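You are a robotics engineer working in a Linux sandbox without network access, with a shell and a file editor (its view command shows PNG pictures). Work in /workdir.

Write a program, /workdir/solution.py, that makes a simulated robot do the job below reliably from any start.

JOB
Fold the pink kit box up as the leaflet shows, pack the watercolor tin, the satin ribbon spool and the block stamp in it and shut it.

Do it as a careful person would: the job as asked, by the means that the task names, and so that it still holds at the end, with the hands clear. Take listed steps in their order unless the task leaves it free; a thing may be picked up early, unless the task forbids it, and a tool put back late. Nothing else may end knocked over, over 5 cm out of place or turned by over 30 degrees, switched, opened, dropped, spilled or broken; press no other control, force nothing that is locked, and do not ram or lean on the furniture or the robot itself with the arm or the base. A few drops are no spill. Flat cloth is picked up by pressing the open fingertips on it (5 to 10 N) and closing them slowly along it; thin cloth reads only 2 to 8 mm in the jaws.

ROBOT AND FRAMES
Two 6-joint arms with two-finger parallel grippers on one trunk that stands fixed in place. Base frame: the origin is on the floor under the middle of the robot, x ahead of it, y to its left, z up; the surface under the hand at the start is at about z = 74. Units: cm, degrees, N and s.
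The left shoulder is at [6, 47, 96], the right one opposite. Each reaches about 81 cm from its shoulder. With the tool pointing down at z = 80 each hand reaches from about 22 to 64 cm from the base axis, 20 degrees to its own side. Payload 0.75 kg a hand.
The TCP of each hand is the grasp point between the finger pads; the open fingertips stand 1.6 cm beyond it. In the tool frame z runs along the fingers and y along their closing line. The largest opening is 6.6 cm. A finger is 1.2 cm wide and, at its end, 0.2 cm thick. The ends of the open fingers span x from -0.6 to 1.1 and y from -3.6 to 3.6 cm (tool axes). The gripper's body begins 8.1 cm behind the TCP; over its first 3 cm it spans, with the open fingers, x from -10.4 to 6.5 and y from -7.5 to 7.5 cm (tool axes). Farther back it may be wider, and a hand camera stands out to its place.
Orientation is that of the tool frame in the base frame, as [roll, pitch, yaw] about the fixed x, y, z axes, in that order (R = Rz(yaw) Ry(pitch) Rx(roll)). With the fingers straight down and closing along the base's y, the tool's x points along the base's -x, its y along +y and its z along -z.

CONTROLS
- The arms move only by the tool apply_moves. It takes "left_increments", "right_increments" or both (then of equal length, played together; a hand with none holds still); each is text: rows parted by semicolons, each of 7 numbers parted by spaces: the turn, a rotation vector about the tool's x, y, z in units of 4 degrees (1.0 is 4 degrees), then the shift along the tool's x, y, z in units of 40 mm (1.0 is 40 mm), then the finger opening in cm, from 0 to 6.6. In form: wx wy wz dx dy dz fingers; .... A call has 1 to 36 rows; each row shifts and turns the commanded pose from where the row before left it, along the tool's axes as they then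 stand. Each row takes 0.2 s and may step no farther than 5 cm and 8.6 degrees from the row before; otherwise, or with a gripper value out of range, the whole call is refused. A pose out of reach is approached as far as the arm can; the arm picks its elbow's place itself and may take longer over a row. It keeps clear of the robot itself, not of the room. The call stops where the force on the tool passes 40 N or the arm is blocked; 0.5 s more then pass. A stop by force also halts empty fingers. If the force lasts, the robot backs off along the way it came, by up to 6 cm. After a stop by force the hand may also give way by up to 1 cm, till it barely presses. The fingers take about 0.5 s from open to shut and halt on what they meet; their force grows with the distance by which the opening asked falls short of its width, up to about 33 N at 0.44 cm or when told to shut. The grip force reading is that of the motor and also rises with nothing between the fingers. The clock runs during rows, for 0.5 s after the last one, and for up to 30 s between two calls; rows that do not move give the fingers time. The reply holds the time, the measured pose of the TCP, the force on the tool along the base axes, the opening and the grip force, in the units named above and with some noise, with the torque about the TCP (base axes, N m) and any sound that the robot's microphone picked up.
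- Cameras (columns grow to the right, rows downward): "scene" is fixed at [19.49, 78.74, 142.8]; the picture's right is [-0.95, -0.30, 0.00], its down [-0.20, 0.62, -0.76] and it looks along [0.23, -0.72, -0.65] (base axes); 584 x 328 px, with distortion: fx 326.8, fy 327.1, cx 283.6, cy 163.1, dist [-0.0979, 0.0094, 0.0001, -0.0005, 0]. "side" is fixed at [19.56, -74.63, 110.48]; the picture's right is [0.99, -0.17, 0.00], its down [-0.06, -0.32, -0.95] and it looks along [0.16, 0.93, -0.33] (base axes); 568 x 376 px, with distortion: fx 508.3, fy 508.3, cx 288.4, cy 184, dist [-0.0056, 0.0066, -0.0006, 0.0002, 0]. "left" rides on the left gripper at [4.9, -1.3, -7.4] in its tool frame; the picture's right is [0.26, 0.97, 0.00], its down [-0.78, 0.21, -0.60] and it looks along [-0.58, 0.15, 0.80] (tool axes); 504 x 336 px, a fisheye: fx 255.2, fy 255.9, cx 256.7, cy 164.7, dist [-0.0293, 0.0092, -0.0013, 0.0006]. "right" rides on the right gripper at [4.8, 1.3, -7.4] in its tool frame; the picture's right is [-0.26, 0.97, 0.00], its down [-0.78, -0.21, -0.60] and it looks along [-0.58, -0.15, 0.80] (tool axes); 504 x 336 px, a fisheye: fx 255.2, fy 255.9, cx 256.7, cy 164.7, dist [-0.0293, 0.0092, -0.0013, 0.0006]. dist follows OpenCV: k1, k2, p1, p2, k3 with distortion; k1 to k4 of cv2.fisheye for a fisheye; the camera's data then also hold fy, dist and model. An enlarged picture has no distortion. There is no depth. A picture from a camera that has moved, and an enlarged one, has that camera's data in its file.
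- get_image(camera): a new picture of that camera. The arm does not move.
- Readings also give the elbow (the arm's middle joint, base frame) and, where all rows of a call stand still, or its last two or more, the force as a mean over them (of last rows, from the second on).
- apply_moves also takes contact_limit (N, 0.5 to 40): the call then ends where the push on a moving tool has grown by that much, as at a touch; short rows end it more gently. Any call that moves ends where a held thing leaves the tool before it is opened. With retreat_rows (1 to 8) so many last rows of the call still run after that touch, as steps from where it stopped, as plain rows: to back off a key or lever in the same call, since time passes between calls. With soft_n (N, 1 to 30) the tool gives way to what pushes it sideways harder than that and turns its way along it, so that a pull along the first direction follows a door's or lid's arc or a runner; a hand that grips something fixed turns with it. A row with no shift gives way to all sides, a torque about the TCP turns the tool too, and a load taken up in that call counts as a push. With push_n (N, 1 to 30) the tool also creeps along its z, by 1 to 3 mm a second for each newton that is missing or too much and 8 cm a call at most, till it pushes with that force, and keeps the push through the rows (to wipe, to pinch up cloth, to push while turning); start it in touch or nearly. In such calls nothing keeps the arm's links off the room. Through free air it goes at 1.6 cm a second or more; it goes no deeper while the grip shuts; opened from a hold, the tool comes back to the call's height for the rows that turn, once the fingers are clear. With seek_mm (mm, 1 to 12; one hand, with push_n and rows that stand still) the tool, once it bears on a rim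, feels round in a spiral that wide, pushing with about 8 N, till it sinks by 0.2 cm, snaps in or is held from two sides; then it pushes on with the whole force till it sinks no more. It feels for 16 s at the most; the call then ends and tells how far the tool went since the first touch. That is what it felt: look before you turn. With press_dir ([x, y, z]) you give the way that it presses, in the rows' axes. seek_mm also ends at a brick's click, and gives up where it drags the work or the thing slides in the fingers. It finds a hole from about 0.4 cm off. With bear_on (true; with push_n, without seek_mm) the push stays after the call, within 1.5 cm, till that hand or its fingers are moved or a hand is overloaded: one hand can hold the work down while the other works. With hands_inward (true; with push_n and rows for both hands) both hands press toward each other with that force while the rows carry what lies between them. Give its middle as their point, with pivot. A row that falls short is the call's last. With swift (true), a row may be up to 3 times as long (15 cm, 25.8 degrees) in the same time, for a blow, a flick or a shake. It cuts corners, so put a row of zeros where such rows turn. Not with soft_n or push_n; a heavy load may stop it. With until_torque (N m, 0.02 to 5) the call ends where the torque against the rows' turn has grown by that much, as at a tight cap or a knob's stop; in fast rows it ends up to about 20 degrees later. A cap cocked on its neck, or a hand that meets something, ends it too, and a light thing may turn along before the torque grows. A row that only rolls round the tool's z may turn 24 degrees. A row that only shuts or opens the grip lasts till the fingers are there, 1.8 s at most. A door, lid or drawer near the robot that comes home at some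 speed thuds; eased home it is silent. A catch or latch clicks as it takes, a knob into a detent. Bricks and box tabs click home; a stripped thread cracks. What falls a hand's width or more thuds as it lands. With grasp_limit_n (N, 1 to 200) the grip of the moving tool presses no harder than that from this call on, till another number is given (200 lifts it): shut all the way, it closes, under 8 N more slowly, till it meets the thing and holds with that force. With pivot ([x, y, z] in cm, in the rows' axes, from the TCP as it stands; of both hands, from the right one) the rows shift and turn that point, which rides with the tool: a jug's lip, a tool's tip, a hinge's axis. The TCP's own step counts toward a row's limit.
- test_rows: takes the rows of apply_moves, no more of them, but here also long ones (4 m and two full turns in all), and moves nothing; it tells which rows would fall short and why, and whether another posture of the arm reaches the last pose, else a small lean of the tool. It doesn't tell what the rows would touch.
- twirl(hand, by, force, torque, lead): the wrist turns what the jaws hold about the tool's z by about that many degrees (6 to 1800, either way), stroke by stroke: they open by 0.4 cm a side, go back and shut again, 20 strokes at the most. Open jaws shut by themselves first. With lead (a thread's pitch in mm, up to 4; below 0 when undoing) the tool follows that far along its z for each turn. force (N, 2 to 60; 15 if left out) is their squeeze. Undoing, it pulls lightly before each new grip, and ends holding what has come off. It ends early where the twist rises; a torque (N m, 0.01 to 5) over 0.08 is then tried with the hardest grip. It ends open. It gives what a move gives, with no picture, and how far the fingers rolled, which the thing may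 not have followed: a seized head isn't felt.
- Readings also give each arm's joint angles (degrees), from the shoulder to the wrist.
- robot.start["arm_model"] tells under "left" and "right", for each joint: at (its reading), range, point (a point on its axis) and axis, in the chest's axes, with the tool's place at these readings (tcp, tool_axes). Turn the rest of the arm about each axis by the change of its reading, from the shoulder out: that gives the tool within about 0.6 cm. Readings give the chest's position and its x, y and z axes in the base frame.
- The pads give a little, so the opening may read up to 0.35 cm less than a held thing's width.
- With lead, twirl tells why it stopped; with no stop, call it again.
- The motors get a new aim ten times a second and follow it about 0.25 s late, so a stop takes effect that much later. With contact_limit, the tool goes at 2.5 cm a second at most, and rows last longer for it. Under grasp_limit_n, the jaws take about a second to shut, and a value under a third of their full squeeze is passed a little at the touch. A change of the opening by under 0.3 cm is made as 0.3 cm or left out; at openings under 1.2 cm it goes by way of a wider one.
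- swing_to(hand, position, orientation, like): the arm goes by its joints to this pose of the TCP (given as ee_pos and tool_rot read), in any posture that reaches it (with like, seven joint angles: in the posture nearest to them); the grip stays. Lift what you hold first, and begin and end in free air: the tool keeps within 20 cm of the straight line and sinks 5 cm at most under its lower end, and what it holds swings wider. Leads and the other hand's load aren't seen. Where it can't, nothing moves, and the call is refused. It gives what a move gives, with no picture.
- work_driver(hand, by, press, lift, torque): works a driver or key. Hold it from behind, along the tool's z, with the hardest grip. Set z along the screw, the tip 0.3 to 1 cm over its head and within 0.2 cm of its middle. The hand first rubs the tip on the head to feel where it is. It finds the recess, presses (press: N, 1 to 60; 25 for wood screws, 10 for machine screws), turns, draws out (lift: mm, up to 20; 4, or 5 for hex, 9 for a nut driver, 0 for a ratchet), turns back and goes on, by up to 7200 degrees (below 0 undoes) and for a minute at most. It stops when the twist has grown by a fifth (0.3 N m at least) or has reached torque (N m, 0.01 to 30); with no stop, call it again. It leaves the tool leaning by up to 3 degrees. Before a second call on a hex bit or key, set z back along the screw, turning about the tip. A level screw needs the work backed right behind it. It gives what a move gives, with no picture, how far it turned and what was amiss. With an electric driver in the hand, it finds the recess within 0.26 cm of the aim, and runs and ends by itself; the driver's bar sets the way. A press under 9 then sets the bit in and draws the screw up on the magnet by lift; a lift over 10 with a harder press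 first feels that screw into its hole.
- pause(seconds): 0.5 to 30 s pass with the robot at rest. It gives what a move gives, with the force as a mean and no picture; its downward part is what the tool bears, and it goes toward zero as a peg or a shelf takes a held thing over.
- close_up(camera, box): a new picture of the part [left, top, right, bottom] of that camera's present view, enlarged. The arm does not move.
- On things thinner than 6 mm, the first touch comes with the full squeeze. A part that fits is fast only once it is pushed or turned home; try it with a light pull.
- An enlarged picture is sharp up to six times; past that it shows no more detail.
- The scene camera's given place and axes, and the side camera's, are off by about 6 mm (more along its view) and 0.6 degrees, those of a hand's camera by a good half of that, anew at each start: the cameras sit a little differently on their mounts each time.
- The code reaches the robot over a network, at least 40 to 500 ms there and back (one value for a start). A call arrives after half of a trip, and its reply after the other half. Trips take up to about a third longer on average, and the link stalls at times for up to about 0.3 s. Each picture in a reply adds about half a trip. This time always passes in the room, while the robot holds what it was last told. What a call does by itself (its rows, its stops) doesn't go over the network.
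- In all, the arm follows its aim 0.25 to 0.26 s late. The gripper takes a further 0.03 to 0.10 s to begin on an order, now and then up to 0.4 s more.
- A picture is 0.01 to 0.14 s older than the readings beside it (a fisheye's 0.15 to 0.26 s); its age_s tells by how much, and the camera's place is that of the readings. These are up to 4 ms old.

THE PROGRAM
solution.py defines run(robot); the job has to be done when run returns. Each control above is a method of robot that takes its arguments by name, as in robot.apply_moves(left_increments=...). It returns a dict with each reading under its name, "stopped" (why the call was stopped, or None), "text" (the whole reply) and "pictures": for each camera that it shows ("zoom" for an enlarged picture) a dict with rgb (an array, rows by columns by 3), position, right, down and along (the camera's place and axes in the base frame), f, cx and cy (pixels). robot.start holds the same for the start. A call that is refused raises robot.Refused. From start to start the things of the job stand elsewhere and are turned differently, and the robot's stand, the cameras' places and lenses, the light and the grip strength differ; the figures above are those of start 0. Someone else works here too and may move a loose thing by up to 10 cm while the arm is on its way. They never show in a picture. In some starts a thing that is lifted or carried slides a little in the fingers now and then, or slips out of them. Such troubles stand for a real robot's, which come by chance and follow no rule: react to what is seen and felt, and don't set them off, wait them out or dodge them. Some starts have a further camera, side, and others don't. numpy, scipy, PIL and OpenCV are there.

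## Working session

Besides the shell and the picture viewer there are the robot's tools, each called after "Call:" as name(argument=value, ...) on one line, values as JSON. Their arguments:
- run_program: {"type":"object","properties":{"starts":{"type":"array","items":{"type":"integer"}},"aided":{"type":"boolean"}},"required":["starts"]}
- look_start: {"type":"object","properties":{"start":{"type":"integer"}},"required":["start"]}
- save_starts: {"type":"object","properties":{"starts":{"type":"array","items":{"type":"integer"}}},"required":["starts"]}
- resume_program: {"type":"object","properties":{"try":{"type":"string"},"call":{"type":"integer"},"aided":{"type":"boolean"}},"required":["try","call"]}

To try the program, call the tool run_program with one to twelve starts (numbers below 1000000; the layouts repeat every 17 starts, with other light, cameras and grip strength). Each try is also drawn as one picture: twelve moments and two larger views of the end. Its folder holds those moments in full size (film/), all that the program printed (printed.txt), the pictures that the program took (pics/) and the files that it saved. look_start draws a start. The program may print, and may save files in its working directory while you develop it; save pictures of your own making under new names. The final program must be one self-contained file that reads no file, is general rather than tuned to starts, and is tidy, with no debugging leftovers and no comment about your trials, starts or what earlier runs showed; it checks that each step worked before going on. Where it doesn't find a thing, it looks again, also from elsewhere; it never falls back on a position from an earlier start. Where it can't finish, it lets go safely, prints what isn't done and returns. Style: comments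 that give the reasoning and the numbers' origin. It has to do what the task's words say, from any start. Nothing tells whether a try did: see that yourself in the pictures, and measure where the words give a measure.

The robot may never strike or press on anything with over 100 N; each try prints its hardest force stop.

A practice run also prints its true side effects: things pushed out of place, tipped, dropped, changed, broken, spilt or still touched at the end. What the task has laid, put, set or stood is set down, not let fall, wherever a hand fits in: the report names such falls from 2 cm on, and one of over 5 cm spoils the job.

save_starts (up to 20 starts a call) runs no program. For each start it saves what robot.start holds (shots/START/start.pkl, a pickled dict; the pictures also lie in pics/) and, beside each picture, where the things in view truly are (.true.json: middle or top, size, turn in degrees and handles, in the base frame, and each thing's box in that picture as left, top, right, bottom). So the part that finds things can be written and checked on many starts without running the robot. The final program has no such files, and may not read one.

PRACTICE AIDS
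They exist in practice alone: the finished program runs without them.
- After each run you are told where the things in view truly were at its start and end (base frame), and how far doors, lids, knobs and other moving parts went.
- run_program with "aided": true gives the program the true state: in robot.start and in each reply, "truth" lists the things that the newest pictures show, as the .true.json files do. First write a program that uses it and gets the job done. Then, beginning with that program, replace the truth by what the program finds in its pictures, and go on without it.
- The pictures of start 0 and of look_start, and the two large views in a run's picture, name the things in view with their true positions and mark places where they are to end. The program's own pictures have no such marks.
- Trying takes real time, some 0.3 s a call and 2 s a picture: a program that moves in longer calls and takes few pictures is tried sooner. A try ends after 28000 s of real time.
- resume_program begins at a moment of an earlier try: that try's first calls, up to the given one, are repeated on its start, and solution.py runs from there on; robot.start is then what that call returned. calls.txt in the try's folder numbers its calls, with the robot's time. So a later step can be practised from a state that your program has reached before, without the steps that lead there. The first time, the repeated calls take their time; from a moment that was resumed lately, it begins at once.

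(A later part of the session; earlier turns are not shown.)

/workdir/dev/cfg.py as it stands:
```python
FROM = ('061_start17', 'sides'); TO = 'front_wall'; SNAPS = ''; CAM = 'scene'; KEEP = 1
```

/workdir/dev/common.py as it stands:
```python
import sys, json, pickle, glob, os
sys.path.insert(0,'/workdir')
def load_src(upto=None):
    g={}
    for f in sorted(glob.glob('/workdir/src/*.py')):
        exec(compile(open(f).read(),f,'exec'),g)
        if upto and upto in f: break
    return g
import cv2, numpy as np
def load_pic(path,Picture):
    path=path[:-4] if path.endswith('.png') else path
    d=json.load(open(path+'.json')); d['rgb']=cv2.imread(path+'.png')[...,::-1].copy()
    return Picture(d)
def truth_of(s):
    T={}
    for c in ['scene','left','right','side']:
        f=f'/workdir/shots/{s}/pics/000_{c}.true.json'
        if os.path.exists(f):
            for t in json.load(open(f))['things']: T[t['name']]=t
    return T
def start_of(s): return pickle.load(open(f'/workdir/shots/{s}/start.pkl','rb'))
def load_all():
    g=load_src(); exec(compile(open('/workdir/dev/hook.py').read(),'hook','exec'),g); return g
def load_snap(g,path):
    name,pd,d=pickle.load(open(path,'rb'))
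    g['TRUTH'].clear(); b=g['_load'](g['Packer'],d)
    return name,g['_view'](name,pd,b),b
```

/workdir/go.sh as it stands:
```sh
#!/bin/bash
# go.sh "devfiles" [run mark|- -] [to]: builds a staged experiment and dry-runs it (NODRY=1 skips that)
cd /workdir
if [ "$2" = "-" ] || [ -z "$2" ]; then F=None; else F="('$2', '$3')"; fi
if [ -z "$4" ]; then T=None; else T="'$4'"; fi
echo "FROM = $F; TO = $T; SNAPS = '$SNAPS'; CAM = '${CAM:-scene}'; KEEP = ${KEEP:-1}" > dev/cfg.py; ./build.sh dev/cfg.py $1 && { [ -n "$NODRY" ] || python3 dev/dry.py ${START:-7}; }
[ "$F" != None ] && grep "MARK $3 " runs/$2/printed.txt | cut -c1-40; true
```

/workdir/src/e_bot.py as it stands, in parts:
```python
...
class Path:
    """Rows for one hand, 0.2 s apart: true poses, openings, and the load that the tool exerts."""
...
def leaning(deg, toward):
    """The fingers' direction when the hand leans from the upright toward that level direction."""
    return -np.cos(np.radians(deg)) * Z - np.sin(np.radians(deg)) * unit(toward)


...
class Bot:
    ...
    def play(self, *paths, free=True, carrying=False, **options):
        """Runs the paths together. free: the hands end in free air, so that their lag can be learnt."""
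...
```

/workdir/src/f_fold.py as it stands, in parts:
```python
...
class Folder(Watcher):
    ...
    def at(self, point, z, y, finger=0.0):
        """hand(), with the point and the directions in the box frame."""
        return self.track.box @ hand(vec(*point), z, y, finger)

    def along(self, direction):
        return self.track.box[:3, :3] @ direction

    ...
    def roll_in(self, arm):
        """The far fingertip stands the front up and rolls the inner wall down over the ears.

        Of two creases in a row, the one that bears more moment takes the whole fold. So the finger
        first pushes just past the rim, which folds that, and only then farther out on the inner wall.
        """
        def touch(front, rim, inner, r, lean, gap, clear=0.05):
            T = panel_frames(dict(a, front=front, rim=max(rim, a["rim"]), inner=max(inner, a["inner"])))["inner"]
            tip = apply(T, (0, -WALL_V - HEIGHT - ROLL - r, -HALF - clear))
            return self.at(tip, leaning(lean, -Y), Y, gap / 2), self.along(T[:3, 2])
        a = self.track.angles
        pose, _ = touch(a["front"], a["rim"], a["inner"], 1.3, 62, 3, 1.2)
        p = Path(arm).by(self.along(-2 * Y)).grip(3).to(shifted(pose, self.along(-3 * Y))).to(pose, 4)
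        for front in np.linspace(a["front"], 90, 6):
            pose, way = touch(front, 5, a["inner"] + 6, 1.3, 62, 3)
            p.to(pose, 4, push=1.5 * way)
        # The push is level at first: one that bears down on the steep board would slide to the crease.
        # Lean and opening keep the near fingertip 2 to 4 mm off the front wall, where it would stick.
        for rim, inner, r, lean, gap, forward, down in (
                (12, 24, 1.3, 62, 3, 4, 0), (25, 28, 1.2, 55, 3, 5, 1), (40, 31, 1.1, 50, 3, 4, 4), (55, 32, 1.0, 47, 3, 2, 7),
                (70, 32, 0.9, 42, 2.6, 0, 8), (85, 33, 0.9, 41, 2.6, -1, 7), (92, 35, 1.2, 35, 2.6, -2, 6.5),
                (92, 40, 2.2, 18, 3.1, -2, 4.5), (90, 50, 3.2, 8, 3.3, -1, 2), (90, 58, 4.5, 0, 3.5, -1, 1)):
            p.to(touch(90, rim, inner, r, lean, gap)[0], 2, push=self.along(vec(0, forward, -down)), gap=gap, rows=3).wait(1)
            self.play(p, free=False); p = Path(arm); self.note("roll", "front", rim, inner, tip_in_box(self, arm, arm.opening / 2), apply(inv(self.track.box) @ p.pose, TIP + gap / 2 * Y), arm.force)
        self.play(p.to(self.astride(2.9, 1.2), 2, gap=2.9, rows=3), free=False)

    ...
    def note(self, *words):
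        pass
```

```bash
cd /workdir && cat src/e_see.py src/g_pack.py
```

```text
# ---------------------------------------------------------------- looking

SURE = {TIN: 0.64, SPOOL: 0.64, STAMP: 0.74}        # from close by, wood and box score under 0.62
MAP_LO, MAP_HI = (15, -60), (85, 40)


def footprint(name, pose):
    """Points round a thing's foot."""
    ring = np.array([(*cis(a), 0) for a in range(0, 360, 15)])
    if name != SPOOL:
        ring /= np.abs(ring).max(1, keepdims=True)
    return apply(pose, ring * SIZE[name] / 2)


def distance_to(name, pose, points):
    """The level distance of each point from a thing."""
    half = vec(*SIZE[name][:2]) / 2
    r = half[0] if name == SPOOL else 0
    return np.linalg.norm(np.maximum(np.abs(apply(inv(pose), points)[..., :2]) - half + r, 0), axis=-1) - r


class Watcher(Bot):
    def __init__(self, robot):
        super().__init__(robot)
        self.fixed = [name for name in self.first if name not in self.arms]
        self.things = {}
        self.table = np.zeros(np.subtract(MAP_HI, MAP_LO)[::-1])      # votes for table top, a cm a cell

    def adopt(self, track):
        self.track = track
        for side, arm in self.arms.items():
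            arm.offsets = track.x[track.at[side]].copy()

    def find_box(self, views, near=None):
        """The best fit that starts from where any one view shows the box's outline."""
        fits = [self.track.fitted(views)] if near else []
        for pose, score in (self.track.search(view, near) for view in views):
            if score > 0.35 and all(gap_between(pose, f.box)[0] > 1.5 for f in fits):
                guess = self.track.copy()
                guess.place_box(pose, 1.5, 3)
                fits.append(guess.fitted(views))
        return max(fits, key=Tracker.score, default=self.track)

    def see(self, *arms, **doubts):
        """Measures box and folds with the fixed cameras and these hands'. doubts names folds that
        may not have come out as expected, each with the range in which it may be."""
        around = np.vstack([self.track.corners() + d for d in (3 * X, -3 * X, 3 * Y, -3 * Y, 4 * Z)])
        views = [self.zoom(name, around) for name in self.fixed] + [self.picture(arm.side) for arm in arms]
        self.track.loosen()
        best = self.track.fitted(views)
        if best.share() < 0.7:
            views += [self.picture(name) for name in self.fixed]
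            best = self.find_box(views, near=40)
        prior = self.track.copy()
        for name, (lo, hi) in doubts.items():
            for angle in np.arange(lo, hi + 1, 14):
                guess = prior.copy()
                guess.place_box(best.box, 0.8, 2.5)
                guess.expect_fold(name, angle, 6)
                guess = guess.fitted(views)
                if guess.score() > best.score() + 4:
                    best = guess
            prior.expect_fold(name, best.angles[name], 5)
        self.seen(views, best)
        if best.share() < 0.5:
            raise Trouble("the box cannot be made out")
        self.adopt(best)
        return views

    def look_at(self, arm, point, height=9.0, swing=0.0):
        """Brings a hand's camera to look at a point from the shoulder's side, or swing degrees round."""
        way, _ = arm.way_to(point)
        sight = rot(Z, swing) @ way
        for short in (7, 14, 21, 28):
            poses = [hand(point + height * Z - short * sight - height * np.tan(np.radians(lean)) * way,
                          leaning(lean, -way), np.cross(Z, sight)) for lean in (0, 10, 20, 30)]
            pose = min(poses, key=arm.strain)
            if arm.strain(pose) < np.inf and pose[0, 3] > 26:      # the arms' platform ends at x = 17
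                self.play(Path(arm).over(pose, height + 2, gap=OPEN).wait(1))
                return True
        return False

    def rest(self, *arms):
        """Hands go up to their own sides, where their cameras still see the box."""
        paths = []
        for arm in arms:
            s = 1 if arm is self.left else -1
            pose = hand(vec(33, 3 + 26 * s, TABLE_Z + 19), leaning(10, s * Y), vec(s, 0.5, 0))
            if gap_between(arm.wish, pose)[0] > 1:
                paths.append(Path(arm).over(pose, 19, gap=OPEN).wait(1))
        if paths:
            self.play(*paths)

    def withdraw(self):
        """Both hands let go of what they touch, back away along their fingers and go to rest."""
        for arm in sorted(self.arms.values(), key=lambda arm: np.linalg.norm(arm.load)):     # the holding one last
            arm.give_up()
            p = Path(arm).grip(min(arm.opening + 1.5, OPEN), 3)
            try:
                self.play(p.to(arm.in_reach(p.pose @ frame(p=-7 * Z)), 6), grasp_limit_n=200)
            except Trouble as why:
                print("Backing away:", why)
        for arm in sorted(self.arms.values(), key=lambda arm: -arm.wish[2, 3]):
            try:
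                self.rest(arm)
            except Trouble:
                self.swing_home(arm)

    def swing_home(self, arm):
        """Where no straight way leads out of a posture, the arm goes back to its first one."""
        start = self.robot.start
        self.call("swing_to", hand=arm.side, position=start[arm.side + "_ee_pos"],
                  orientation=start[arm.side + "_tool_rot"], like=start[arm.side + "_joint angles"])
        arm.restart(arm.read)
        arm.give_up()

    def nearer(self, point):
        """The hand that is to deal with a point; the other one makes room."""
        arm = self.right if self.right.way_to(point)[1] < 74 else self.left
        self.rest(self.left if arm is self.right else self.right)
        return arm

    def map_table(self, view):
        votes = np.where(view.wood | (view.tint > PINK), 1, -1) * ~view.robot
        votes, seen = view.plan(votes.astype(np.float32), self.track.camera(view)[0], frame(p=TABLE_Z * Z), MAP_LO, MAP_HI, 1)
        self.table += votes * seen

    def on_table(self, points):
        return np.mean(sample(self.table, points[:, :2] - MAP_LO) > 0) > 0.9

    def candidates(self, name, views, foot, radius):
        """Where the views may show a thing, best first, but not on another: (score, pose)."""
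        found = [m for view in views for m in find_thing(name, view, self.track.camera(view)[0], foot, radius)]
        others = [(n, T) for n, T in self.things.items() if n != name]
        return sorted((m for m in found if all(distance_to(n, T, m[1][:3, 3]) > 0.3 for n, T in others)), key=lambda m: -m[0])

    def spot(self, name, arm, foot):
        """Takes a thing's pose from a hand's picture, if that shows it near foot."""
        found = self.candidates(name, [self.picture(arm.side)], foot, 12)
        self.spotted(name, found)
        known = found and name in self.things and gap_between(found[0][1], self.things[name])[0] < 1.5
        if not found or found[0][0] < SURE[name] - 0.15 * known:
            return False
        self.things[name] = found[0][1]
        return True

    def confirm(self, name, foot):
        """Looks at a place from close by, and anew if the thing shows beside it."""
        for _ in range(3):
            arm = self.nearer(foot)
            if not (self.look_at(arm, foot) and self.spot(name, arm, foot)):
                break
            foot, before = self.things[name][:3, 3], foot
            if np.linalg.norm(foot - before) < 4:
                return True
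        self.things.pop(name, None)
        return False

    def survey(self, names):
        """Finds things anew: from high up and with the fixed cameras, then each from close by."""
        middle = vec(48, -12, TABLE_Z)
        area = middle + np.array([(x, y, 0) for x in (-24, 24) for y in (-28, 28)])
        for swing in (0, -35):
            self.rest(self.left)
            views = []
            for x, y in ((42, -8), (60, -4), (60, -26), (42, -28)):
                if self.look_at(self.right, vec(x, y, TABLE_Z), 19, swing):
                    views.append(self.picture("right"))
                    self.map_table(views[-1])
            views += [self.zoom(name, area) for name in self.fixed] + [self.picture("left")]
            for name in [n for n in SIZE if n in names and n not in self.things]:
                tried = []
                for score, pose in self.candidates(name, views, middle, 34):
                    if len(tried) < 4 and score > SURE[name] - 0.12 and all(gap_between(pose, T)[0] > 6 for T in tried):
                        tried.append(pose)
                        if self.confirm(name, pose[:3, 3]):
                            break
            if all(name in self.things for name in names):
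                return
        raise Trouble("the %s is not to be found" % " and the ".join(n for n in names if n not in self.things))

    def locate(self, name):
        if not (name in self.things and self.confirm(name, self.things[name][:3, 3])):
            self.survey([name])

    def seen(self, views, best):
        pass

    def spotted(self, name, found):
        pass


# ---------------------------------------------------------------- packing

# Places on the box's floor (u, v), with the long sides along v.
# They leave room for the fingers' backs beside each thing, and for wings and flap along the walls.
PACKED = {SPOOL: (2.8, 3.1), STAMP: (3.0, -2.7), TIN: (-2.75, 0.2)}


def grips(name):
    """Ways to hold a thing: lean, the way it leans, width in the jaws, tool pose in the thing's frame."""
    length, width, _ = SIZE[name]
    for turn in range(0, 360, {TIN: 180, SPOOL: 20, STAMP: 90}[name]):
        way, across = rot(Z, turn)[:, :2].T
        for lean in (0, 8, 20, 30, 40):
            for s in (-1, 1):
                end = 0.25 * Z - 0.7 * np.tan(np.radians(lean)) * way       # the pads' middle is on the thing's
                yield lean, turn, length if turn % 180 == 90 else width, hand(end, leaning(lean, way), s * across)


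def in_the_way(name, pose, boxes, spare=0.0):
    """Whether a thing lies where the blank, or a finger beside it, passes at any of these poses."""
    u, v, _ = np.vstack([apply(inv(box), footprint(name, pose)) for box in boxes]).T
    u = np.abs(u) - spare
    return np.any((v < 36) & (v + spare > -np.select([u < 3.5, u < 10, u < 17.5], [25.5, 22.3, 16], -36)))


class Packer(Folder):
    def room(self, name, points):
        """How far these points stay from the other things."""
        return min([distance_to(n, T, points).min() for n, T in self.things.items() if n != name], default=9)

    def inside(self, name):
        u, v, _ = apply(inv(self.track.box), footprint(name, self.things[name])).T
        return np.abs(u).max() < SIDE_U + 0.3 and np.abs(v).max() < WALL_V + 0.3

    def best_move(self, arm, name, goals, most_lean=40):
        """The easiest grip that can take a thing and set it on one of goals(turn), a list with the
        best first: (grip, width, goal), or None."""
        options = []
        for lean, turn, width, grip in grips(name):
            start = self.things[name] @ grip
            if lean <= most_lean and (most_lean > 8 or width == SIZE[name][1]):
                room = self.room(name, apply(start, [TIP + s * (width / 2 + 0.9) * Y for s in (-1, 1)]))
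                cost = arm.strain(start) + lean / 15 + 3 * max(2 - room, 0) + width / 4
                if cost < np.inf and room > 0.9:
                    options.append((cost, turn, grip, width))
        moves = []
        for cost, turn, grip, width in sorted(options, key=lambda o: o[0])[:20]:
            for rank, goal in enumerate(goals(turn)[:25]):
                total = cost + arm.strain(goal @ grip) + rank / 10
                if total < np.inf:
                    moves.append((total, grip, width, goal))
                    break
        return min(moves, key=lambda m: m[0])[1:] if moves else None

    def check_grip(self, arm, width):
        if abs(arm.opening - width + 0.1) > 0.45:
            raise Slipped("the fingers hold nothing of that width")

    def box_distance(self, point):
        u, v, _ = apply(inv(self.track.box), point)
        return np.hypot(max(abs(u) - SIDE_U, 0), max(-WALL_V - v, 0))

    def move_thing(self, arm, name, grip, width, goal):
        """Picks a thing up and sets it down at goal. It travels low, and rises only to pass a wall.
        Nothing is done if a last look from above finds it gone from its place."""
        before = self.things[name]
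        above = shifted(before @ grip @ frame(p=2 * X), 7 * Z)
        self.play(Path(arm).over(above, 10, gap=OPEN).wait(1))
        if not self.spot(name, arm, before[:3, 3]) or gap_between(before, self.things[name])[0] > 1.5:
            return
        start, end = self.things[name] @ grip, goal @ grip
        self.play(Path(arm).to(shifted(start, 2.2 * Z), 8, gap=min(width + 1.8, OPEN)).wait(1))
        self.settle(arm)
        self.play(Path(arm).to(start, 4).wait(1), free=False)
        try:
            self.play(Path(arm).grip(0, 7), free=False, grasp_limit_n=18)
            self.check_grip(arm, width)
            p = Path(arm).by(2.4 * Z, 6)
            way = np.linspace(0, 1, 30)[:, None] * (start - end)[:3, 3]
            if self.box_distance(goal[:3, 3]) == 0 and self.track.angles["front"] > 45:
                for d in [d for d in way if self.box_distance(end[:3, 3] + d) > SIZE[name][0] / 2 + 2.5][:1]:
                    p.to(shifted(end, d * (1, 1, 0) + 2.4 * Z), 14, 45)
                self.play(p.wait(1), carrying=True)
                self.check_grip(arm, width)
                p = Path(arm).by(5.2 * Z, 14).to(shifted(end, 7.4 * Z), 16, 42).wait(1)
            self.play(p.to(shifted(end, 2.4 * Z), 14, 45).wait(1), carrying=True)
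            self.play(Path(arm).to(shifted(end, 0.5 * Z), 5).to(shifted(end, -0.05 * Z), 2).wait(1), free=False, carrying=True)
            self.check_grip(arm, width)
            self.things[name] = goal
        except Slipped:
            self.things[name] = arm.true() @ inv(grip)
            self.things[name][2, 3] = TABLE_Z
        except Trouble as why:
            print("The %s is put back: %s" % (name, why))
            self.play(Path(arm).over(shifted(start, 0.5 * Z), 8).to(start, 2).wait(1), free=False)
        self.play(Path(arm).grip(width + 0.6, 4).by(9 * Z, 8), grasp_limit_n=200)

    def draw_near(self, arm, name):
        """Shut fingertips press on a thing's top and draw it toward the shoulder, by the freest way."""
        pose = self.things[name]
        top = pose[:3, 3] + SIZE[name][2] * Z
        way, far = arm.way_to(top)
        shifts = [rot(Z, a) @ -way * np.clip(far - 54, 4, 13) for a in (0, -15, 15, -30, 30, -45, 45)]

        def freedom(shift):
            swept = np.vstack([footprint(name, shifted(pose, s * shift)) for s in (0.3, 0.6, 1)])
            return min(self.room(name, swept), min(map(self.box_distance, swept)), 2.5)
        shift = max(shifts, key=freedom)
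        start = self.pressing(arm, top, top + shift)
        if start is None:
            raise Trouble("the %s is out of reach" % name)
        self.play(Path(arm).over(shifted(start, 2 * Z), 10, gap=0).wait(1))
        self.settle(arm, shifted(start, 0.5 * Z))
        p = Path(arm).to(start, 1.5).to(start, push=-5 * Z, rows=3)
        p.to(shifted(start, shift), 5, push=2 * unit(shift) - 5 * Z).wait(1)
        self.play(p.to(p.pose, rows=2).by(8 * Z))
        self.things[name] = shifted(pose, shift)

    def free_places(self, name, xs, ys, fits):
        """Poses on the table that fit, with finger room all round; the nearest to the grid's middle first."""
        places = []
        for pose in (flat_pose(x, y, TABLE_Z, yaw) for x in xs for y in ys for yaw in range(0, 360, 30)):
            points = footprint(name, pose)
            room = self.room(name, points)
            if room > 2.5 and fits(pose) and self.on_table(points + 0.6 * (points - pose[:3, 3])):
                places.append((np.hypot(pose[0, 3] - np.mean(xs), pose[1, 3] - ys[0]) - 2 * min(room, 4.5), pose))
        return [pose for _, pose in sorted(places, key=lambda place: place[0])]

    def clear_way(self, boxes):
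        """Things in the blank's way are set aside on the right, from where they are packed later.
        Those that only the left hand can take, it first sets down between the hands."""
        def far(pose):
            return self.right.way_to(pose[:3, 3])[1]

        def misplaced(name):
            return in_the_way(name, self.things[name], boxes) or far(self.things[name]) > 71
        for _ in range(12):
            name = min(filter(misplaced, SIZE), key=lambda n: far(self.things[n]), default=None)
            if name is None:
                return
            self.locate(name)
            if not misplaced(name):
                continue
            aside = self.free_places(name, range(32, 60, 3), range(-24, -42, -2),
                                     lambda T: 33 < far(T) < 55 and not in_the_way(name, T, boxes, 1.5))
            between = self.free_places(name, range(35, 45, 3), range(2, -12, -2), lambda T: far(T) < 56)
            for arm, other, places in ((self.right, self.left, aside), (self.left, self.right, between)):
                def facing(turn):       # the places at which this grip leans toward the shoulder
                    return [T for T in places if np.dot(rot(Z, yaw_of(T) + turn)[:, 0], arm.way_to(T[:3, 3])[0]) < -0.9]
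                move = self.best_move(arm, name, facing)
                if move:
                    self.rest(other)
                    self.move_thing(arm, name, *move)
                    self.locate(name)
                    break
            else:
                self.draw_near(self.nearer(self.things[name][:3, 3]), name)
        raise Trouble("no room can be made for folding")

    def pack(self, name):
        def places(turn):
            return [self.track.box @ flat_pose(*PACKED[name], HALF, -90 - turn)]
        for _ in range(8):
            self.locate(name)
            if self.inside(name):
                return
            move = self.best_move(self.right, name, places, most_lean=8)
            if move:
                self.move_thing(self.right, name, *move)
            else:
                self.draw_near(self.right, name)
        raise Trouble("the %s does not get into the box" % name)
```

```bash
cd /workdir && cat src/h_job.py dev/z1.py dev/hook.py
```

```text
# ---------------------------------------------------------------- the job

# Where the box lies for each part of the work: the narrow strip that both hands reach.
FOR_FOLDING = flat_pose(40, 5, TABLE_Z + HALF, 0)
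FOR_PACKING = flat_pose(39.5, -3.5, TABLE_Z + HALF, 0)


class Job(Packer):
    def angle(self, name):
        return self.track.angles[name]

    def look_round(self):
        """Finds the blank, learns from it how the hands and cameras truly sit, and finds the things."""
        for side, arm in self.arms.items():
            mount = seat_camera(arm, self.first[side])
            if mount is not None:
                arm.mount = mount
        found = self.find_box(list(self.first.values()))
        if found.share() < 0.5:
            self.rest(self.left, self.right)
            found = self.find_box([self.picture(name) for name in self.first])
        if found.share() < 0.5:
            raise Trouble("the box is not to be found")
        self.adopt(found)
        self.rest(self.left, self.right)
        self.see(self.left, self.right)
        for arm, v in ((self.left, 4), (self.right, -10)):
            for height, swing in ((16, -50), (9, 0), (12, 50)):
                if self.look_at(arm, apply(self.track.box, (0, v, 0)), height, swing):
                    self.see(arm)
            self.rest(arm)
        self.survey(list(SIZE))

    def calibrate(self):
        """Looks at the blank from postures like those of the work: position, fingers, closing line."""
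        left = (((-4, 16, 16), (0, 0, -1), (0, 1, 0)), ((2, 14, 10), (0.3, -0.3, -1), (-1, 0.5, 0)),
                ((-6, 22, 12), (-0.3, 0.1, -1), (0, 1, 0)), ((-2, 14, 10), (0.1, -0.4, -1), (1, 0.1, 0)))
        right = (((-6, -14, 16), (0, 0.2, -1), (0, 1, 0)), ((-4, -14, 10), (0, 0.3, -1), (1, 0.5, 0)),
                 ((0, -12, 12), (0.3, 0.5, -1), (0, 1, 0)), ((-2, -12, 10), (0.1, 0.4, -1), (-1, 0.1, 0)))
        for pair in zip(left, right):
            self.play(*[Path(arm).to(self.at(p, vec(*z), vec(*y))).wait(1)
                        for arm, (p, z, y) in zip((self.left, self.right), pair)])
            self.see(self.left, self.right)

    def lay_out(self):
        """Draws the blank to its place. It takes two fingertips far apart to turn it."""
        for _ in range(6):
            start = self.track.box
            cm, deg = gap_between(start, FOR_FOLDING)
            there = cm < 1.0 and deg < 3.5
            v = -3 if self.angle("front") > 5 else -12 if self.angle("inner") > 5 else -17.5     # on what is still flat
            spots = {self.left: vec(0, 21, HALF), self.right: vec(0, v, HALF)}
            goal = FOR_FOLDING
            if any(self.pressing(arm, apply(start, spot), apply(goal, spot)) is None for arm, spot in spots.items()):
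                spots, goal = {self.left: vec(0, 5, HALF)}, shifted(start, 0.6 * (goal - start)[:3, 3])
            self.clear_way([blend(start, goal, s) for s in np.linspace(0, 1, 7)] + [FOR_FOLDING])
            if there:
                return
            self.rest(*[arm for arm in self.arms.values() if arm not in spots or abs(arm.wish[1, 3]) < 15])
            self.slide(goal, spots)
            self.see(*spots)
        raise Trouble("the blank does not slide to its place")

    def bend(self, arm, name, least, move, *arguments):
        """Makes a move, and once more if need be, till its fold is seen to stay at the least angle."""
        for _ in range(2):
            before = self.angle(name)
            if before < least:
                self.tries[name] += 1
                move(arm, name, *arguments)
                self.see(arm, **{name: (min(before, 0) - 7, least + 15)})
        if self.angle(name) < least:
            raise Trouble("the fold %s does not stay" % name)

    def make_ready(self):
        self.lay_out()
        self.rest(self.left, self.right)
        self.calibrate()

    def break_creases(self):
        self.lay_out()
        self.make_room(self.left)
        self.bend(self.right, "inner", 12, self.pinch_up, 0, leaning(12, -X), Y, 52)     # the rim takes 10 degrees
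        self.make_room(self.right)
        self.bend(self.left, "sideR", 12, self.pinch_up, 5.5, leaning(12, Y), X, 40)
        self.bend(self.left, "sideL", 12, self.pinch_up, 4, leaning(8, Y), X, 40)

    def sides(self):
        self.lay_out()
        self.make_room(self.left)
        self.hold(self.right, (0, -5.5), 27)
        for name in ("sideR", "sideL"):
            self.bend(self.left, name, 84, self.fold_over, 4, leaning(22, Y), X, 157)
        self.make_room(self.left)
        self.let_go(self.right)

    def make_room(self, arm):
        s = 1 if arm is self.left else -1
        self.play(Path(arm).over(self.at((-2, s * 18, 14), leaning(20, s * Y), self.closing(arm)), 14))

    def front_ears(self):
        self.lay_out()
        self.make_room(self.right)
        self.hold(self.left, (0, 5), 33)
        for name in ("frontearR", "frontearL"):
            self.bend(self.right, name, 80, self.fold_ear)

    def front_wall(self):
        if not self.left.touching:
            self.front_ears()
        self.bend(self.right, "front", 33, lambda arm, _: self.raise_front(arm))
        self.tries.update(("rim", "inner"))
        self.roll_in(self.right)
        if not self.seat_tabs(self.right):
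            raise Trouble("the tabs do not click home")
        for name in HINGES:
            if name.startswith(("side", "front", "rim", "inner")):
                self.track.expect_fold(name, {"rim": 84, "inner": 95.5}.get(name, 90), LOCKED)
                del self.tries[name]
        self.let_go(self.left)

    def take_box(self, goal):
        if not self.right.touching:
            self.make_room(self.left)
            self.hold_front(self.right)
        for _ in range(3):
            cm, deg = gap_between(self.track.box, goal)
            if cm < 0.8 and deg < 3:
                break
            self.carry(self.right, goal)
            self.see(self.left)

    def back_ears(self):
        self.take_box(FOR_FOLDING)
        for name in ("backearR", "backearL"):
            self.bend(self.left, name, 78, self.fold_ear)

    def lift_lid(self):
        self.bend(self.left, "back", 24, lambda arm, _: self.raise_back(arm, self.right, 17.8 if self.angle("flap") < 15 else 11.5))

    def bend_lid_parts(self):
        self.take_box(FOR_FOLDING)
        self.lift_lid()
        for name in ("wingL", "wingR"):
            self.bend(self.left, name, 30, self.bend_wing)
        self.bend(self.left, "flap", 40, lambda arm, _: self.bend_flap(arm))

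    def crease_wings(self):
        self.take_box(FOR_FOLDING)
        self.play(Path(self.right).to(self.right.wish, push=-16 * Z, rows=3), free=False)
        for name in ("wingR", "wingL"):
            self.bend(self.left, name, 88, self.fold_over, 2.1, leaning(0, Y), X, 160)

    def open_for_packing(self):
        self.take_box(FOR_FOLDING)
        self.lift_lid()
        self.play(Path(self.left).by(10 * Z))
        self.take_box(FOR_PACKING)
        self.play(Path(self.right).to(self.right.wish, rows=2).grip(3, 3).by(7 * Z))
        self.see(self.left, self.right)

    def fill(self):
        for name in PACKED:
            self.pack(name)

    def shut(self):
        self.see(self.left, self.right)
        self.shut_lid(self.left, self.right)
        self.rest(self.left, self.right)
        for name, angle in (("back", 90), ("lid", 90), ("flap", 90), ("wingL", 90), ("wingR", 90)):
            self.track.expect_fold(name, angle, 2)
        self.see(self.left, self.right, lid=(30, 90))
        if self.angle("back") + self.angle("lid") < 175:
            raise Trouble("the lid does not stay shut")

    def steps(self):
        return [("find the box and the things", self.look_round), ("lay the blank out", self.make_ready),
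                ("break the creases", self.break_creases),
                ("fold the sides up", self.sides), ("fold the front ears in", self.front_ears),
                ("roll the front wall in", self.front_wall), ("fold the back ears in", self.back_ears),
                ("bend the wings and the flap", self.bend_lid_parts), ("crease the wings", self.crease_wings),
                ("raise the back wall", self.open_for_packing), ("pack the things", self.fill),
                ("shut the lid", self.shut)]

    def attempt(self, step):
        """After a mishap the hands clear away, the box is measured anew, and the step goes on
        from what is seen to be done."""
        for tries in range(4):
            try:
                if tries:
                    self.take_stock()
                step()
                return True
            except (Trouble, self.robot.Refused) as why:
                print("Trouble:", why)
            self.withdraw()
        return False

    def take_stock(self):
        """Any fold that has been begun, or that of a move cut short, may be other than expected."""
        if self.things:
            self.see(self.left, self.right, **{name: (-49, 105) for name in HINGES if name in self.tries})


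def run(robot):
    job = Job(robot)
    steps = job.steps()
    while steps and job.attempt(steps[0][1]):
        steps.pop(0)
    print("Not done: " + "; ".join(what for what, _ in steps) if steps else "The box is packed and shut.")
DRY = 'DRY' in globals() and DRY
class Dev(Job):
    def note(self, *words):
        if DRY: return
        if words[1] is None: return
        if SNAPS and re.search(SNAPS, '%s %s' % words[:2]):
            pts = [[u, v, z] for u in (-13, 13) for v in (-20, 14) for z in (0, 10)]
            if words[1] in ('flap', 'wingL', 'wingR', 'back'): pts = [[u, v, z] for u in (-14, 14) for v in (-9, 30) for z in (0, 18)]
            if words[1] == 'lid': pts = [[u, v, z] for u in (-10, 10) for v in (-11, 11) for z in (0, 16)]
            snap(self, CAM if CAM in self.first else 'scene', words[0], pts)
        print('   .', *words, tr())
    def withdraw(self):
        print('   TROUBLE at call', self.ncall, tr())
        for a in self.arms.values(): print('  ', a.side, 'tip', tip_in_box(self, a), 'gap', a.opening, 'F', a.force, 'q', np.round(a.q))
        for c in self.first: snap(self, c, 'trouble')
        super().withdraw()
    def picture(self, name):
        v = super().picture(name); v.file = self.ncall, name; return v
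    def zoom(self, name, points):
        v = super().zoom(name, points); v.file = self.ncall, 'zoom'; return v
    def seen(self, views, best):
        _os.makedirs('s', exist_ok=True); d = _dump(self); d['first'] = {}
        _pk.dump(([{k: x for k, x in _slim(v).items()} for v in views], d), open('s/%03d_see.pk' % self.ncall, 'wb')) if KEEP else 0
        if 'pink kit box' not in TRUTH: return print('   see[%d] %.2f' % (self.ncall, best.share()), best.box[:2, 3], round(yaw_of(best.box), 1), ' '.join('%s=%d' % (n, a) for n, a in best.angles.items() if abs(a - self.__dict__.setdefault('was', {}).get(n, 0)) > 4 and not self.was.update({n: a})))
        t = TRUTH['pink kit box']; p = best.box; e = np.r_[p[:2, 3] - t['centre'][:2], wrap(yaw_of(p) - t['yaw'])]
        bad = ['%s %.0f not %.0f' % (n, a, TRUTH[n]['now']) for n, a in best.angles.items() if n in TRUTH and 'old' not in TRUTH[n] and abs(a - TRUTH[n]['now']) > 5]
        news = tr().split('tilt')[1][3:]; jump = np.abs(e - getattr(self, 'err', e * 0)); self.err = e
        if bad or news and KEEP or best.share() < 0.8 or max(jump[:2]) > 0.25 or jump[2] > 1.5:
            print('   see[%d] %.2f' % (self.ncall, best.share()), t['centre'][:2], t['yaw'], 'err', e, news, '!!' * bool(bad), ', '.join(bad))
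    def spotted(self, name, found):
        t = TRUTH.get(name); s, p = found[0] if found else (0, None)
        e = None if p is None or t is None else np.r_[p[:2, 3] - t['centre'][:2], wrap(yaw_of(p) - t['yaw'], 180) * (name != SPOOL)]
        if s < 0.8 or e is not None and (max(abs(e[:2])) > 0.5 or abs(e[2]) > 4): print('   spot[%d] %s %.2f' % (self.ncall, name[-5:], s), e, t and t['centre'])
    def move_thing(self, arm, name, grip, width, goal):
        a = self.things[name][:2, 3]; super().move_thing(arm, name, grip, width, goal)
        t = TRUTH.get(name); print('   move', arm.side, name[-5:], a, 'lean %.0f' % np.degrees(np.arccos(-grip[2, 2])), '->', goal[:2, 3], round(wrap(yaw_of(goal), 180)), t and (t['centre'], t['yaw'], t['tilt']))
    def draw_near(self, arm, name):
        a = self.things[name][:2, 3]; super().draw_near(arm, name); t = TRUTH.get(name)
        print('   draw', arm.side, name[-5:], a, '->', self.things[name][:2, 3], t and (t['centre'], t['yaw']))
if DRY:
    class Dev(Dev):
        def see(self, *a, **k): pass
        def picture(self, name): return self.first[name]
        def zoom(self, name, points): return self.first[name]
        def map_table(self, view): self.table += 1
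        def spot(self, name, arm, foot): return True
        def seat_tabs(self, arm): super().seat_tabs(arm); return True
        def check_grip(self, *a): pass
        def candidates(self, name, *a):
            t = TRUTH[name]; self.things[name] = flat_pose(*t['centre'][:2], 74, t['yaw']); return [(1, self.things[name])]
def run(robot):
    if FROM: b = restore(Dev, robot, *FROM)
    else: _truth(robot.start); b = Dev(robot)
    stages(b, [(f.__name__, f) for _, f in b.steps()], FROM and FROM[1], TO)


# ======== development harness ========
import pickle as _pk, os as _os, glob as _gl, time as _tm
np.set_printoptions(linewidth=200, suppress=True, precision=2)
TRUTH = {}
SHORT = {'left side': 'sideL', 'right side': 'sideR', 'left front ear': 'frontearL', 'right front ear': 'frontearR',
         'left back ear': 'backearL', 'right back ear': 'backearR', 'front wall': 'front', 'wall top': 'rim',
         'inner wall': 'inner', 'back wall': 'back', 'lid': 'lid', 'left lid wing': 'wingL', 'right lid wing': 'wingR', 'lid flap': 'flap'}
def _truth(reply):
    if reply.get('truth'):
        for t in TRUTH.values(): t['old'] = True
        for t in reply['truth']:
            n = t['name']; TRUTH[SHORT.get(n[13:], n) if n.startswith('pink kit box ') else n] = t
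_said = {}
def _news(n):
    v = TRUTH[n]['now']
    if abs(v - _said.get(n, 0)) < 0.7: return False
    _said[n] = v; return True
def tr(*names):
    b = TRUTH.get('pink kit box')
    return ('box %s %s tilt %s ' % (b['centre'], b['yaw'], b['tilt']) if b else '') + ' '.join('%s=%s%s' % (n, TRUTH[n]['now'], '?' * ('old' in TRUTH[n])) for n in HINGES if n in TRUTH and _news(n))
_call = Bot.call
def _dev_call(self, name, **kw):
    r = _call(self, name, **kw); _truth(r); self.ncall = getattr(self, 'ncall', 0) + 1
    self.time = r.get('time_s', getattr(self, 'time', 0))
    for line in r.get('text', '').split('\n'):
        if name not in ('get_image', 'close_up') and line and not re.match('left|right|chest|time_s|stop', line): print('   [%d] %s' % (self.ncall, line[:150]))
    if r.get('stopped'): print('   [%d] STOP %s' % (self.ncall, r['stopped'][:90]), r.get('left_force'), r.get('right_force'))
    return r
Bot.call = _dev_call
def _dump(b):
    d = {k: v for k, v in b.__dict__.items() if k not in ('robot', 'arms', 'left', 'right', 'track', 'first')}
    arms = {s: {k: (v.__dict__ if k == 'chain' else v) for k, v in a.__dict__.items()} for s, a in b.arms.items()}
    return dict(bot=d, arms=arms, track={k: v for k, v in b.track.__dict__.items() if k != 'arms'}, first={k: _slim(v) for k, v in b.first.items()}, truth=dict(TRUTH))
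def _make(cls, d):
    o = cls.__new__(cls); o.__dict__.update(d); return o
def _slim(v):
    return {k: x for k, x in v.__dict__.items() if k not in ('pink', 'tint', 'robot', 'wood')}
def _view(name, d, b):
    v = _make(View, d); v.name = name; v.classify()
    if name in b.arms and not hasattr(v, 'basis'): a = b.arms[name]; v.read, v.basis = a.read, a.offset_basis(a.q)
    return v
def _load(cls, s, robot=None):
    b = _make(cls, s['bot']); b.robot = robot; b.heard = ''; b.__dict__.setdefault('tries', Counter())
    b.arms = {k: _make(Arm, dict(v, chain=_make(Chain, v['chain']))) for k, v in s['arms'].items()}
    b.left, b.right = b.arms['left'], b.arms['right']
    b.track = _make(Tracker, dict(s['track'], arms=b.arms)); b.first = {k: _view(k, v, b) for k, v in s['first'].items()}
    TRUTH.update(s['truth'])
    return b
def mark(b, name):
    _pk.dump(_dump(b), open('st_%s.pkl' % name, 'wb')); print('MARK %s call %d t=%.1f' % (name, getattr(b, 'ncall', 0), getattr(b, 'time', 0)), tr())
def restore(cls, robot, run, name):
    b = _load(cls, _pk.load(open('/workdir/runs/%s/st_%s.pkl' % (run, name), 'rb')), robot); return b
def tip_in_box(b, arm, finger=0.0):
    return apply(inv(b.track.box) @ arm.true(), TIP + finger * Y)
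def snap(b, name, label, pts=None):
    pts = [[u, v, z] for u in (-15, 15) for v in (-15, 15) for z in (0, 9)] if pts is None else pts
    pic = b.picture(name) if name in b.arms else b.zoom(name, apply(b.track.box, pts))
    keep(b, name, pic, label); return pic
def keep(b, name, pic, label):
    _os.makedirs('s', exist_ok=True); f = 's/%03d_%s_%s' % (getattr(b, 'ncall', 0), label, name)
    cv2.imwrite(f + '.png', pic.rgb[..., ::-1])
    d = _dump(b); d['first'] = {}
    _pk.dump((name, _slim(pic), d), open(f + '.pkl', 'wb'))
_restore0 = restore
def restore(cls, robot, run, name):
    b = _restore0(cls, robot, run, name)
    for a in b.arms.values():
        if not hasattr(a, 'load'): a.load, a.lead = np.zeros(6), np.zeros(6)
    return b

def sync(b, picture=True):
    """Box pose and folds from the truth."""
    if 'DRY' in globals(): return
    if picture:
        late = b.track.angles['inner'] > 80
        keep(b, 'scene', b.zoom('scene', apply(b.track.box, [[u, v, z] for u in (-16, 16) for v in ((6, 34) if late else (-21, 34)) for z in (0, 16 if late else 9)])), 'sync')
    for n in HINGES:
        if n in TRUTH and 'old' not in TRUTH[n]: b.track.expect_fold(n, TRUTH[n]['now'], 0.3)
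    t = TRUTH['pink kit box']; i = b.track.at['box'].start; yaw = t['yaw']
    for n in ('lid', 'inner', 'back'):
        if n in TRUTH and 'old' not in TRUTH[n]:
            d = np.array(TRUTH[n]['centre'][:2]) - t['centre'][:2]
            if np.linalg.norm(d) > 10:
                y2 = wrap(np.degrees(np.arctan2(d[1], d[0])) - 90, 180); yaw = np.clip(y2, yaw - 0.5, yaw + 0.5); break
    for k, v, sd in ((0, t['centre'][0], 0.05), (1, t['centre'][1], 0.05), (5, yaw, 0.3)): b.track.reset(i + k, v, sd)
def stages(b, steps, first=None, last=None):
    names = [n for n, _ in steps]
    for n, f in steps[(names.index(first) + 1 if first else 0):(names.index(last) + 1 if last else None)]:
        if globals().get('DRY'): f()
        elif not b.attempt(f): return print('GAVE UP', n, tr())
        mark(b, n)
```

```bash
cd /workdir && python3 - <<'E'
import re
s=open('src/f_fold.py').read()
a=s.index("            self.play(p, free=False); p = Path(arm); self.note(\"roll\"")
b=s.index("\n",a)+1
s=s[:a]+s[b:]
s=s.replace("""            return self.at(tip, leaning(lean, -Y), Y, gap / 2), self.along(T[:3, 2])
""","""            return self.at(tip, leaning(lean, -Y), Y, gap / 2), self.along(T[:3, 2])
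""")
open('src/f_fold.py','w').write(s)
E
sed -n '/def roll_in/,/def astride/p' src/f_fold.py; KEEP=1 ./go.sh dev/z1.py - - | tail -20
```

```text
    def roll_in(self, arm):
        """The far fingertip stands the front up and rolls the inner wall down over the ears.

        Of two creases in a row, the one that bears more moment takes the whole fold. So the finger
        first pushes just past the rim, which folds that, and only then farther out on the inner wall.
        """
        def touch(front, rim, inner, r, lean, gap, clear=0.05):
            T = panel_frames(dict(a, front=front, rim=max(rim, a["rim"]), inner=max(inner, a["inner"])))["inner"]
            tip = apply(T, (0, -WALL_V - HEIGHT - ROLL - r, -HALF - clear))
            return self.at(tip, leaning(lean, -Y), Y, gap / 2), self.along(T[:3, 2])
        a = self.track.angles
        pose, _ = touch(a["front"], a["rim"], a["inner"], 1.3, 62, 3, 1.2)
        p = Path(arm).by(self.along(-2 * Y)).grip(3).to(shifted(pose, self.along(-3 * Y))).to(pose, 4)
        for front in np.linspace(a["front"], 90, 6):
            pose, way = touch(front, 5, a["inner"] + 6, 1.3, 62, 3)
            p.to(pose, 4, push=1.5 * way)
        # The push is level at first: one that bears down on the steep board would slide to the crease.
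        # Lean and opening keep the near fingertip 2 to 4 mm off the front wall, where it would stick.
        for rim, inner, r, lean, gap, forward, down in (
                (12, 24, 1.3, 62, 3, 4, 0), (25, 28, 1.2, 55, 3, 5, 1), (40, 31, 1.1, 50, 3, 4, 4), (55, 32, 1.0, 47, 3, 2, 7),
                (70, 32, 0.9, 42, 2.6, 0, 8), (85, 33, 0.9, 41, 2.6, -1, 7), (92, 35, 1.2, 35, 2.6, -2, 6.5),
                (92, 40, 2.2, 18, 3.1, -2, 4.5), (90, 50, 3.2, 8, 3.3, -1, 2), (90, 58, 4.5, 0, 3.5, -1, 1)):
            p.to(touch(90, rim, inner, r, lean, gap)[0], 2, push=self.along(vec(0, forward, -down)), gap=gap, rows=3).wait(1)
        self.play(p.to(self.astride(2.9, 1.2), 2, gap=2.9, rows=3), free=False)

    def astride(self, gap, height):
  XX bend:1809/pinch_up:1300 row 14 the right hand cannot reach [40.  -9.8 77.7] [ 59.  64.  46. -31.  97.  59.]
dry trouble the right hand cannot reach [40.  -9.8 77.7]
```

```bash
cd /workdir && cat dev/dry.py; python3 - <<'E'
import pickle
s=pickle.load(open('shots/7/start.pkl','rb'))
print(s['arm_model']['right']['range'], s['chest position'])
for k in range(17):
    s=pickle.load(open('shots/%d/start.pkl'%k,'rb'))
    print(k, s['chest position'], s['arm_model']['right']['point'][1], list(s['pictures']))
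E
```

```text
"""Dry run of solution.py: perfect arms, no pictures. Reports reach use and clearances."""
import sys, os, pickle, inspect, numpy as np
sys.path.insert(0, '/workdir/dev'); from body import *
from scipy.spatial import cKDTree
os.makedirs('/tmp/dry', exist_ok=True); os.chdir('/tmp/dry')
g = {'__name__': 'dry', 'DRY': True}; exec(compile(open('/workdir/solution.py').read(), 'solution.py', 'exec'), g)
Bot, Arm, apply = g['Bot'], g['Arm'], g['apply']
stat = {'t': 0, 'calls': 0}
SHEET = {}; SWEPT = {}
for n, p in g['PANELS'].items():
    lo, hi = p.outline.min(0), p.outline.max(0)
    P = np.stack(np.meshgrid(*[np.linspace(a + .01, b - .01, int((b - a) / 0.7) + 2) for a, b in zip(lo, hi)]), -1).reshape(-1, 2)
    P = P[g['in_polygon'](p.outline, P)]; SHEET[n] = np.c_[P, 0 * P[:, 0]]
def cloud(a):
    T = a.true(); pts = a.chain.links(a.q)[1]
    return apply(T, BODY), apply(T, fingers(a.gap)), np.linspace(pts[2], pts[4], 12)
def play(self, *paths, free=True, **kw):
    n = max(len(p.rows) for p in paths); stat['t'] += n * 0.2 + 0.8; stat['calls'] += 1
    where = '/'.join('%s:%d' % (f.function, f.lineno) for f in inspect.stack()[1:3][::-1])
    for p in paths: p.wait(n - len(p.rows))
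    fr = g['panel_frames'](self.track.angles); names = sum([[k] * len(v) for k, v in SHEET.items()], [])
    box = cKDTree(np.vstack([apply(self.track.box @ fr[k], v) for k, v in SHEET.items()]))
    worst = {}
    def flag(key, value, limit, text):
        if value < limit and value < worst.get(key, (1e9,))[0]: worst[key] = (value, text)
    for i in range(n):
        for p in paths:
            a = p.arm; q0 = a.q_wish.copy()
            try: a.row(*p.rows[i])
            except g['Trouble'] as e: print('  XX', where, 'row', i, e, np.round(a.q)); raise
            a.q = a.q_wish.copy(); a.read = a.chain.fk(a.q); a.opening = a.gap
            t = '%s row %d/%d q %s' % (a.side, i, n, np.round(a.q))
            flag('limit', np.minimum(a.q - a.chain.lo, a.chain.hi - a.q).min(), 4, t); flag('elbow', a.q[2], 30, t); flag('step', -np.abs(a.q - q0).max(), -22, t)
            body, fing, fore = cloud(a)
            SWEPT.setdefault((where.split(':')[0], a.side), []).append(apply(g['inv'](self.track.box), np.vstack([body, fing] + [fore + 3 * d for d in np.vstack([np.eye(3), -np.eye(3)])])))
            flag('table', body[:, 2].min() - 74, 2, t)
            flag('platform', np.hypot(np.maximum(body[:, 0] - 17, 0), np.maximum(body[:, 2] - 83, 0)).min(), 2, t)
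            d, k = box.query(body); flag('box', d.min(), 1.2, names[k[d.argmin()]] + ' ' + t)
        (b1, f1, e1), (b2, f2, e2) = cloud(self.left), cloud(self.right)
        h1, h2 = np.vstack([b1, f1]), np.vstack([b2, f2]); t2 = cKDTree(h2)
        flag('hands', min(t2.query(h1)[0].min(), t2.query(e1)[0].min() - 3, cKDTree(h1).query(e2)[0].min() - 3), 3, 'row %d/%d' % (i, n))
    for p in paths: p.arm.touching = not free
    for k, (v, t) in worst.items():
      if k not in SKIP: print('  !! %s %s %.1f %s' % (where, k, v, t))
    return {}
Bot.play = play
Bot.settle = lambda self, arm, pose=None, **k: pose is None or play(self, g['Path'](arm).to(pose))
Bot.call = lambda *a, **k: {}
g['snap'] = lambda *a, **k: None; g['mark'] = lambda *a, **k: None; g['DRY'] = True
class R: start = None
if len(sys.argv) > 1: R.start = pickle.load(open('/workdir/shots/%s/start.pkl' % sys.argv[1], 'rb'))
g['print'] = print if os.environ.get('V') else lambda *a, **k: None
from common import truth_of
R.start['truth'] = list(truth_of(sys.argv[1]).values())
SKIP = os.environ.get('SKIP', 'box').split(',')
try: g['run'](R()); print('dry ok: %d moves, %.0f s' % (stat['calls'], stat['t']))
except g['Trouble'] as e: print('dry trouble', e)
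pickle.dump(SWEPT, open('/tmp/dry/swept.pkl', 'wb'))
[[-175.0, 175.0], [-104.0, 70.0], [0.0, 0.0], [2.0, 178.0], [-175.0, 175.0], [-105.0, 126.0], [-175.0, 175.0]] [-0.0, -0.01, 95.99]
0 [0.01, -0.01, 95.99] [6.0, -47.0, 0.0] ['scene', 'right', 'left', 'side']
1 [-0.01, -0.01, 95.99] [6.0, -47.0, 0.0] ['scene', 'right', 'left', 'side']
2 [-0.02, -0.01, 96.0] [6.0, -47.0, 0.0] ['scene', 'right', 'left', 'side']
3 [-0.02, -0.0, 96.01] [6.0, -47.0, 0.0] ['scene', 'right', 'left', 'side']
4 [0.0, 0.01, 96.01] [6.0, -47.0, 0.0] ['scene', 'right', 'left', 'side']
5 [0.0, -0.0, 96.01] [6.0, -47.0, 0.0] ['scene', 'right', 'left', 'side']
6 [0.01, 0.0, 96.0] [6.0, -47.0, 0.0] ['scene', 'right', 'left', 'side']
7 [-0.0, -0.01, 95.99] [6.0, -47.0, 0.0] ['scene', 'right', 'left', 'side']
8 [0.0, 0.01, 96.0] [6.0, -47.0, 0.0] ['scene', 'right', 'left', 'side']
9 [0.0, 0.0, 96.0] [6.0, -47.0, 0.0] ['scene', 'right', 'left', 'side']
10 [-0.02, 0.01, 96.0] [6.0, -47.0, 0.0] ['scene', 'right', 'left', 'side']
11 [0.0, -0.02, 95.99] [6.0, -47.0, 0.0] ['scene', 'right', 'left', 'side']
12 [-0.01, -0.01, 96.0] [6.0, -47.0, 0.0] ['scene', 'right', 'left', 'side']
13 [0.01, 0.02, 96.0] [6.0, -47.0, 0.0] ['scene', 'right', 'left', 'side']
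14 [0.0, -0.01, 95.99] [6.0, -47.0, 0.0] ['scene', 'right', 'left', 'side']
15 [-0.01, 0.0, 96.0] [6.0, -47.0, 0.0] ['scene', 'right', 'left', 'side']
16 [0.0, 0.01, 96.0] [6.0, -47.0, 0.0] ['scene', 'right', 'left', 'side']
```

```bash
cd /workdir && sed -n 1296,1302p solution.py; sed -i 's/leaning(12, -X), Y, 52)/leaning(12, -X), Y, 48)/' src/h_job.py; ./go.sh dev/z1.py - - | tail -20
```

```text
        self.play(Path(arm).to(flat, at=outer, rows=3).to(flat, push=press, at=inner, rows=4).wait(1), free=False)
        p = Path(arm).grip(length - 0.8).to(rolled(0), push=press, at=inner, rows=3).wait(3)
        for angle in np.linspace(0, roll, int(roll / 5) + 1)[1:]:
            p.to(rolled(angle), push=press, at=inner)
        self.play(p.wait(12), free=False, grasp_limit_n=(9, 7, 5)[self.tries[name] % 3])
        self.note("pinch", name, arm.opening)
        p = Path(arm).grip(OPEN).to(rolled(roll, OPEN), rows=3).wait(1)
  XX bend:1809/pinch_up:1300 row 14 the right hand cannot reach [40.  -9.7 77.7] [ 59.  66.  44. -31.  98.  59.]
dry trouble the right hand cannot reach [40.  -9.7 77.7]
```

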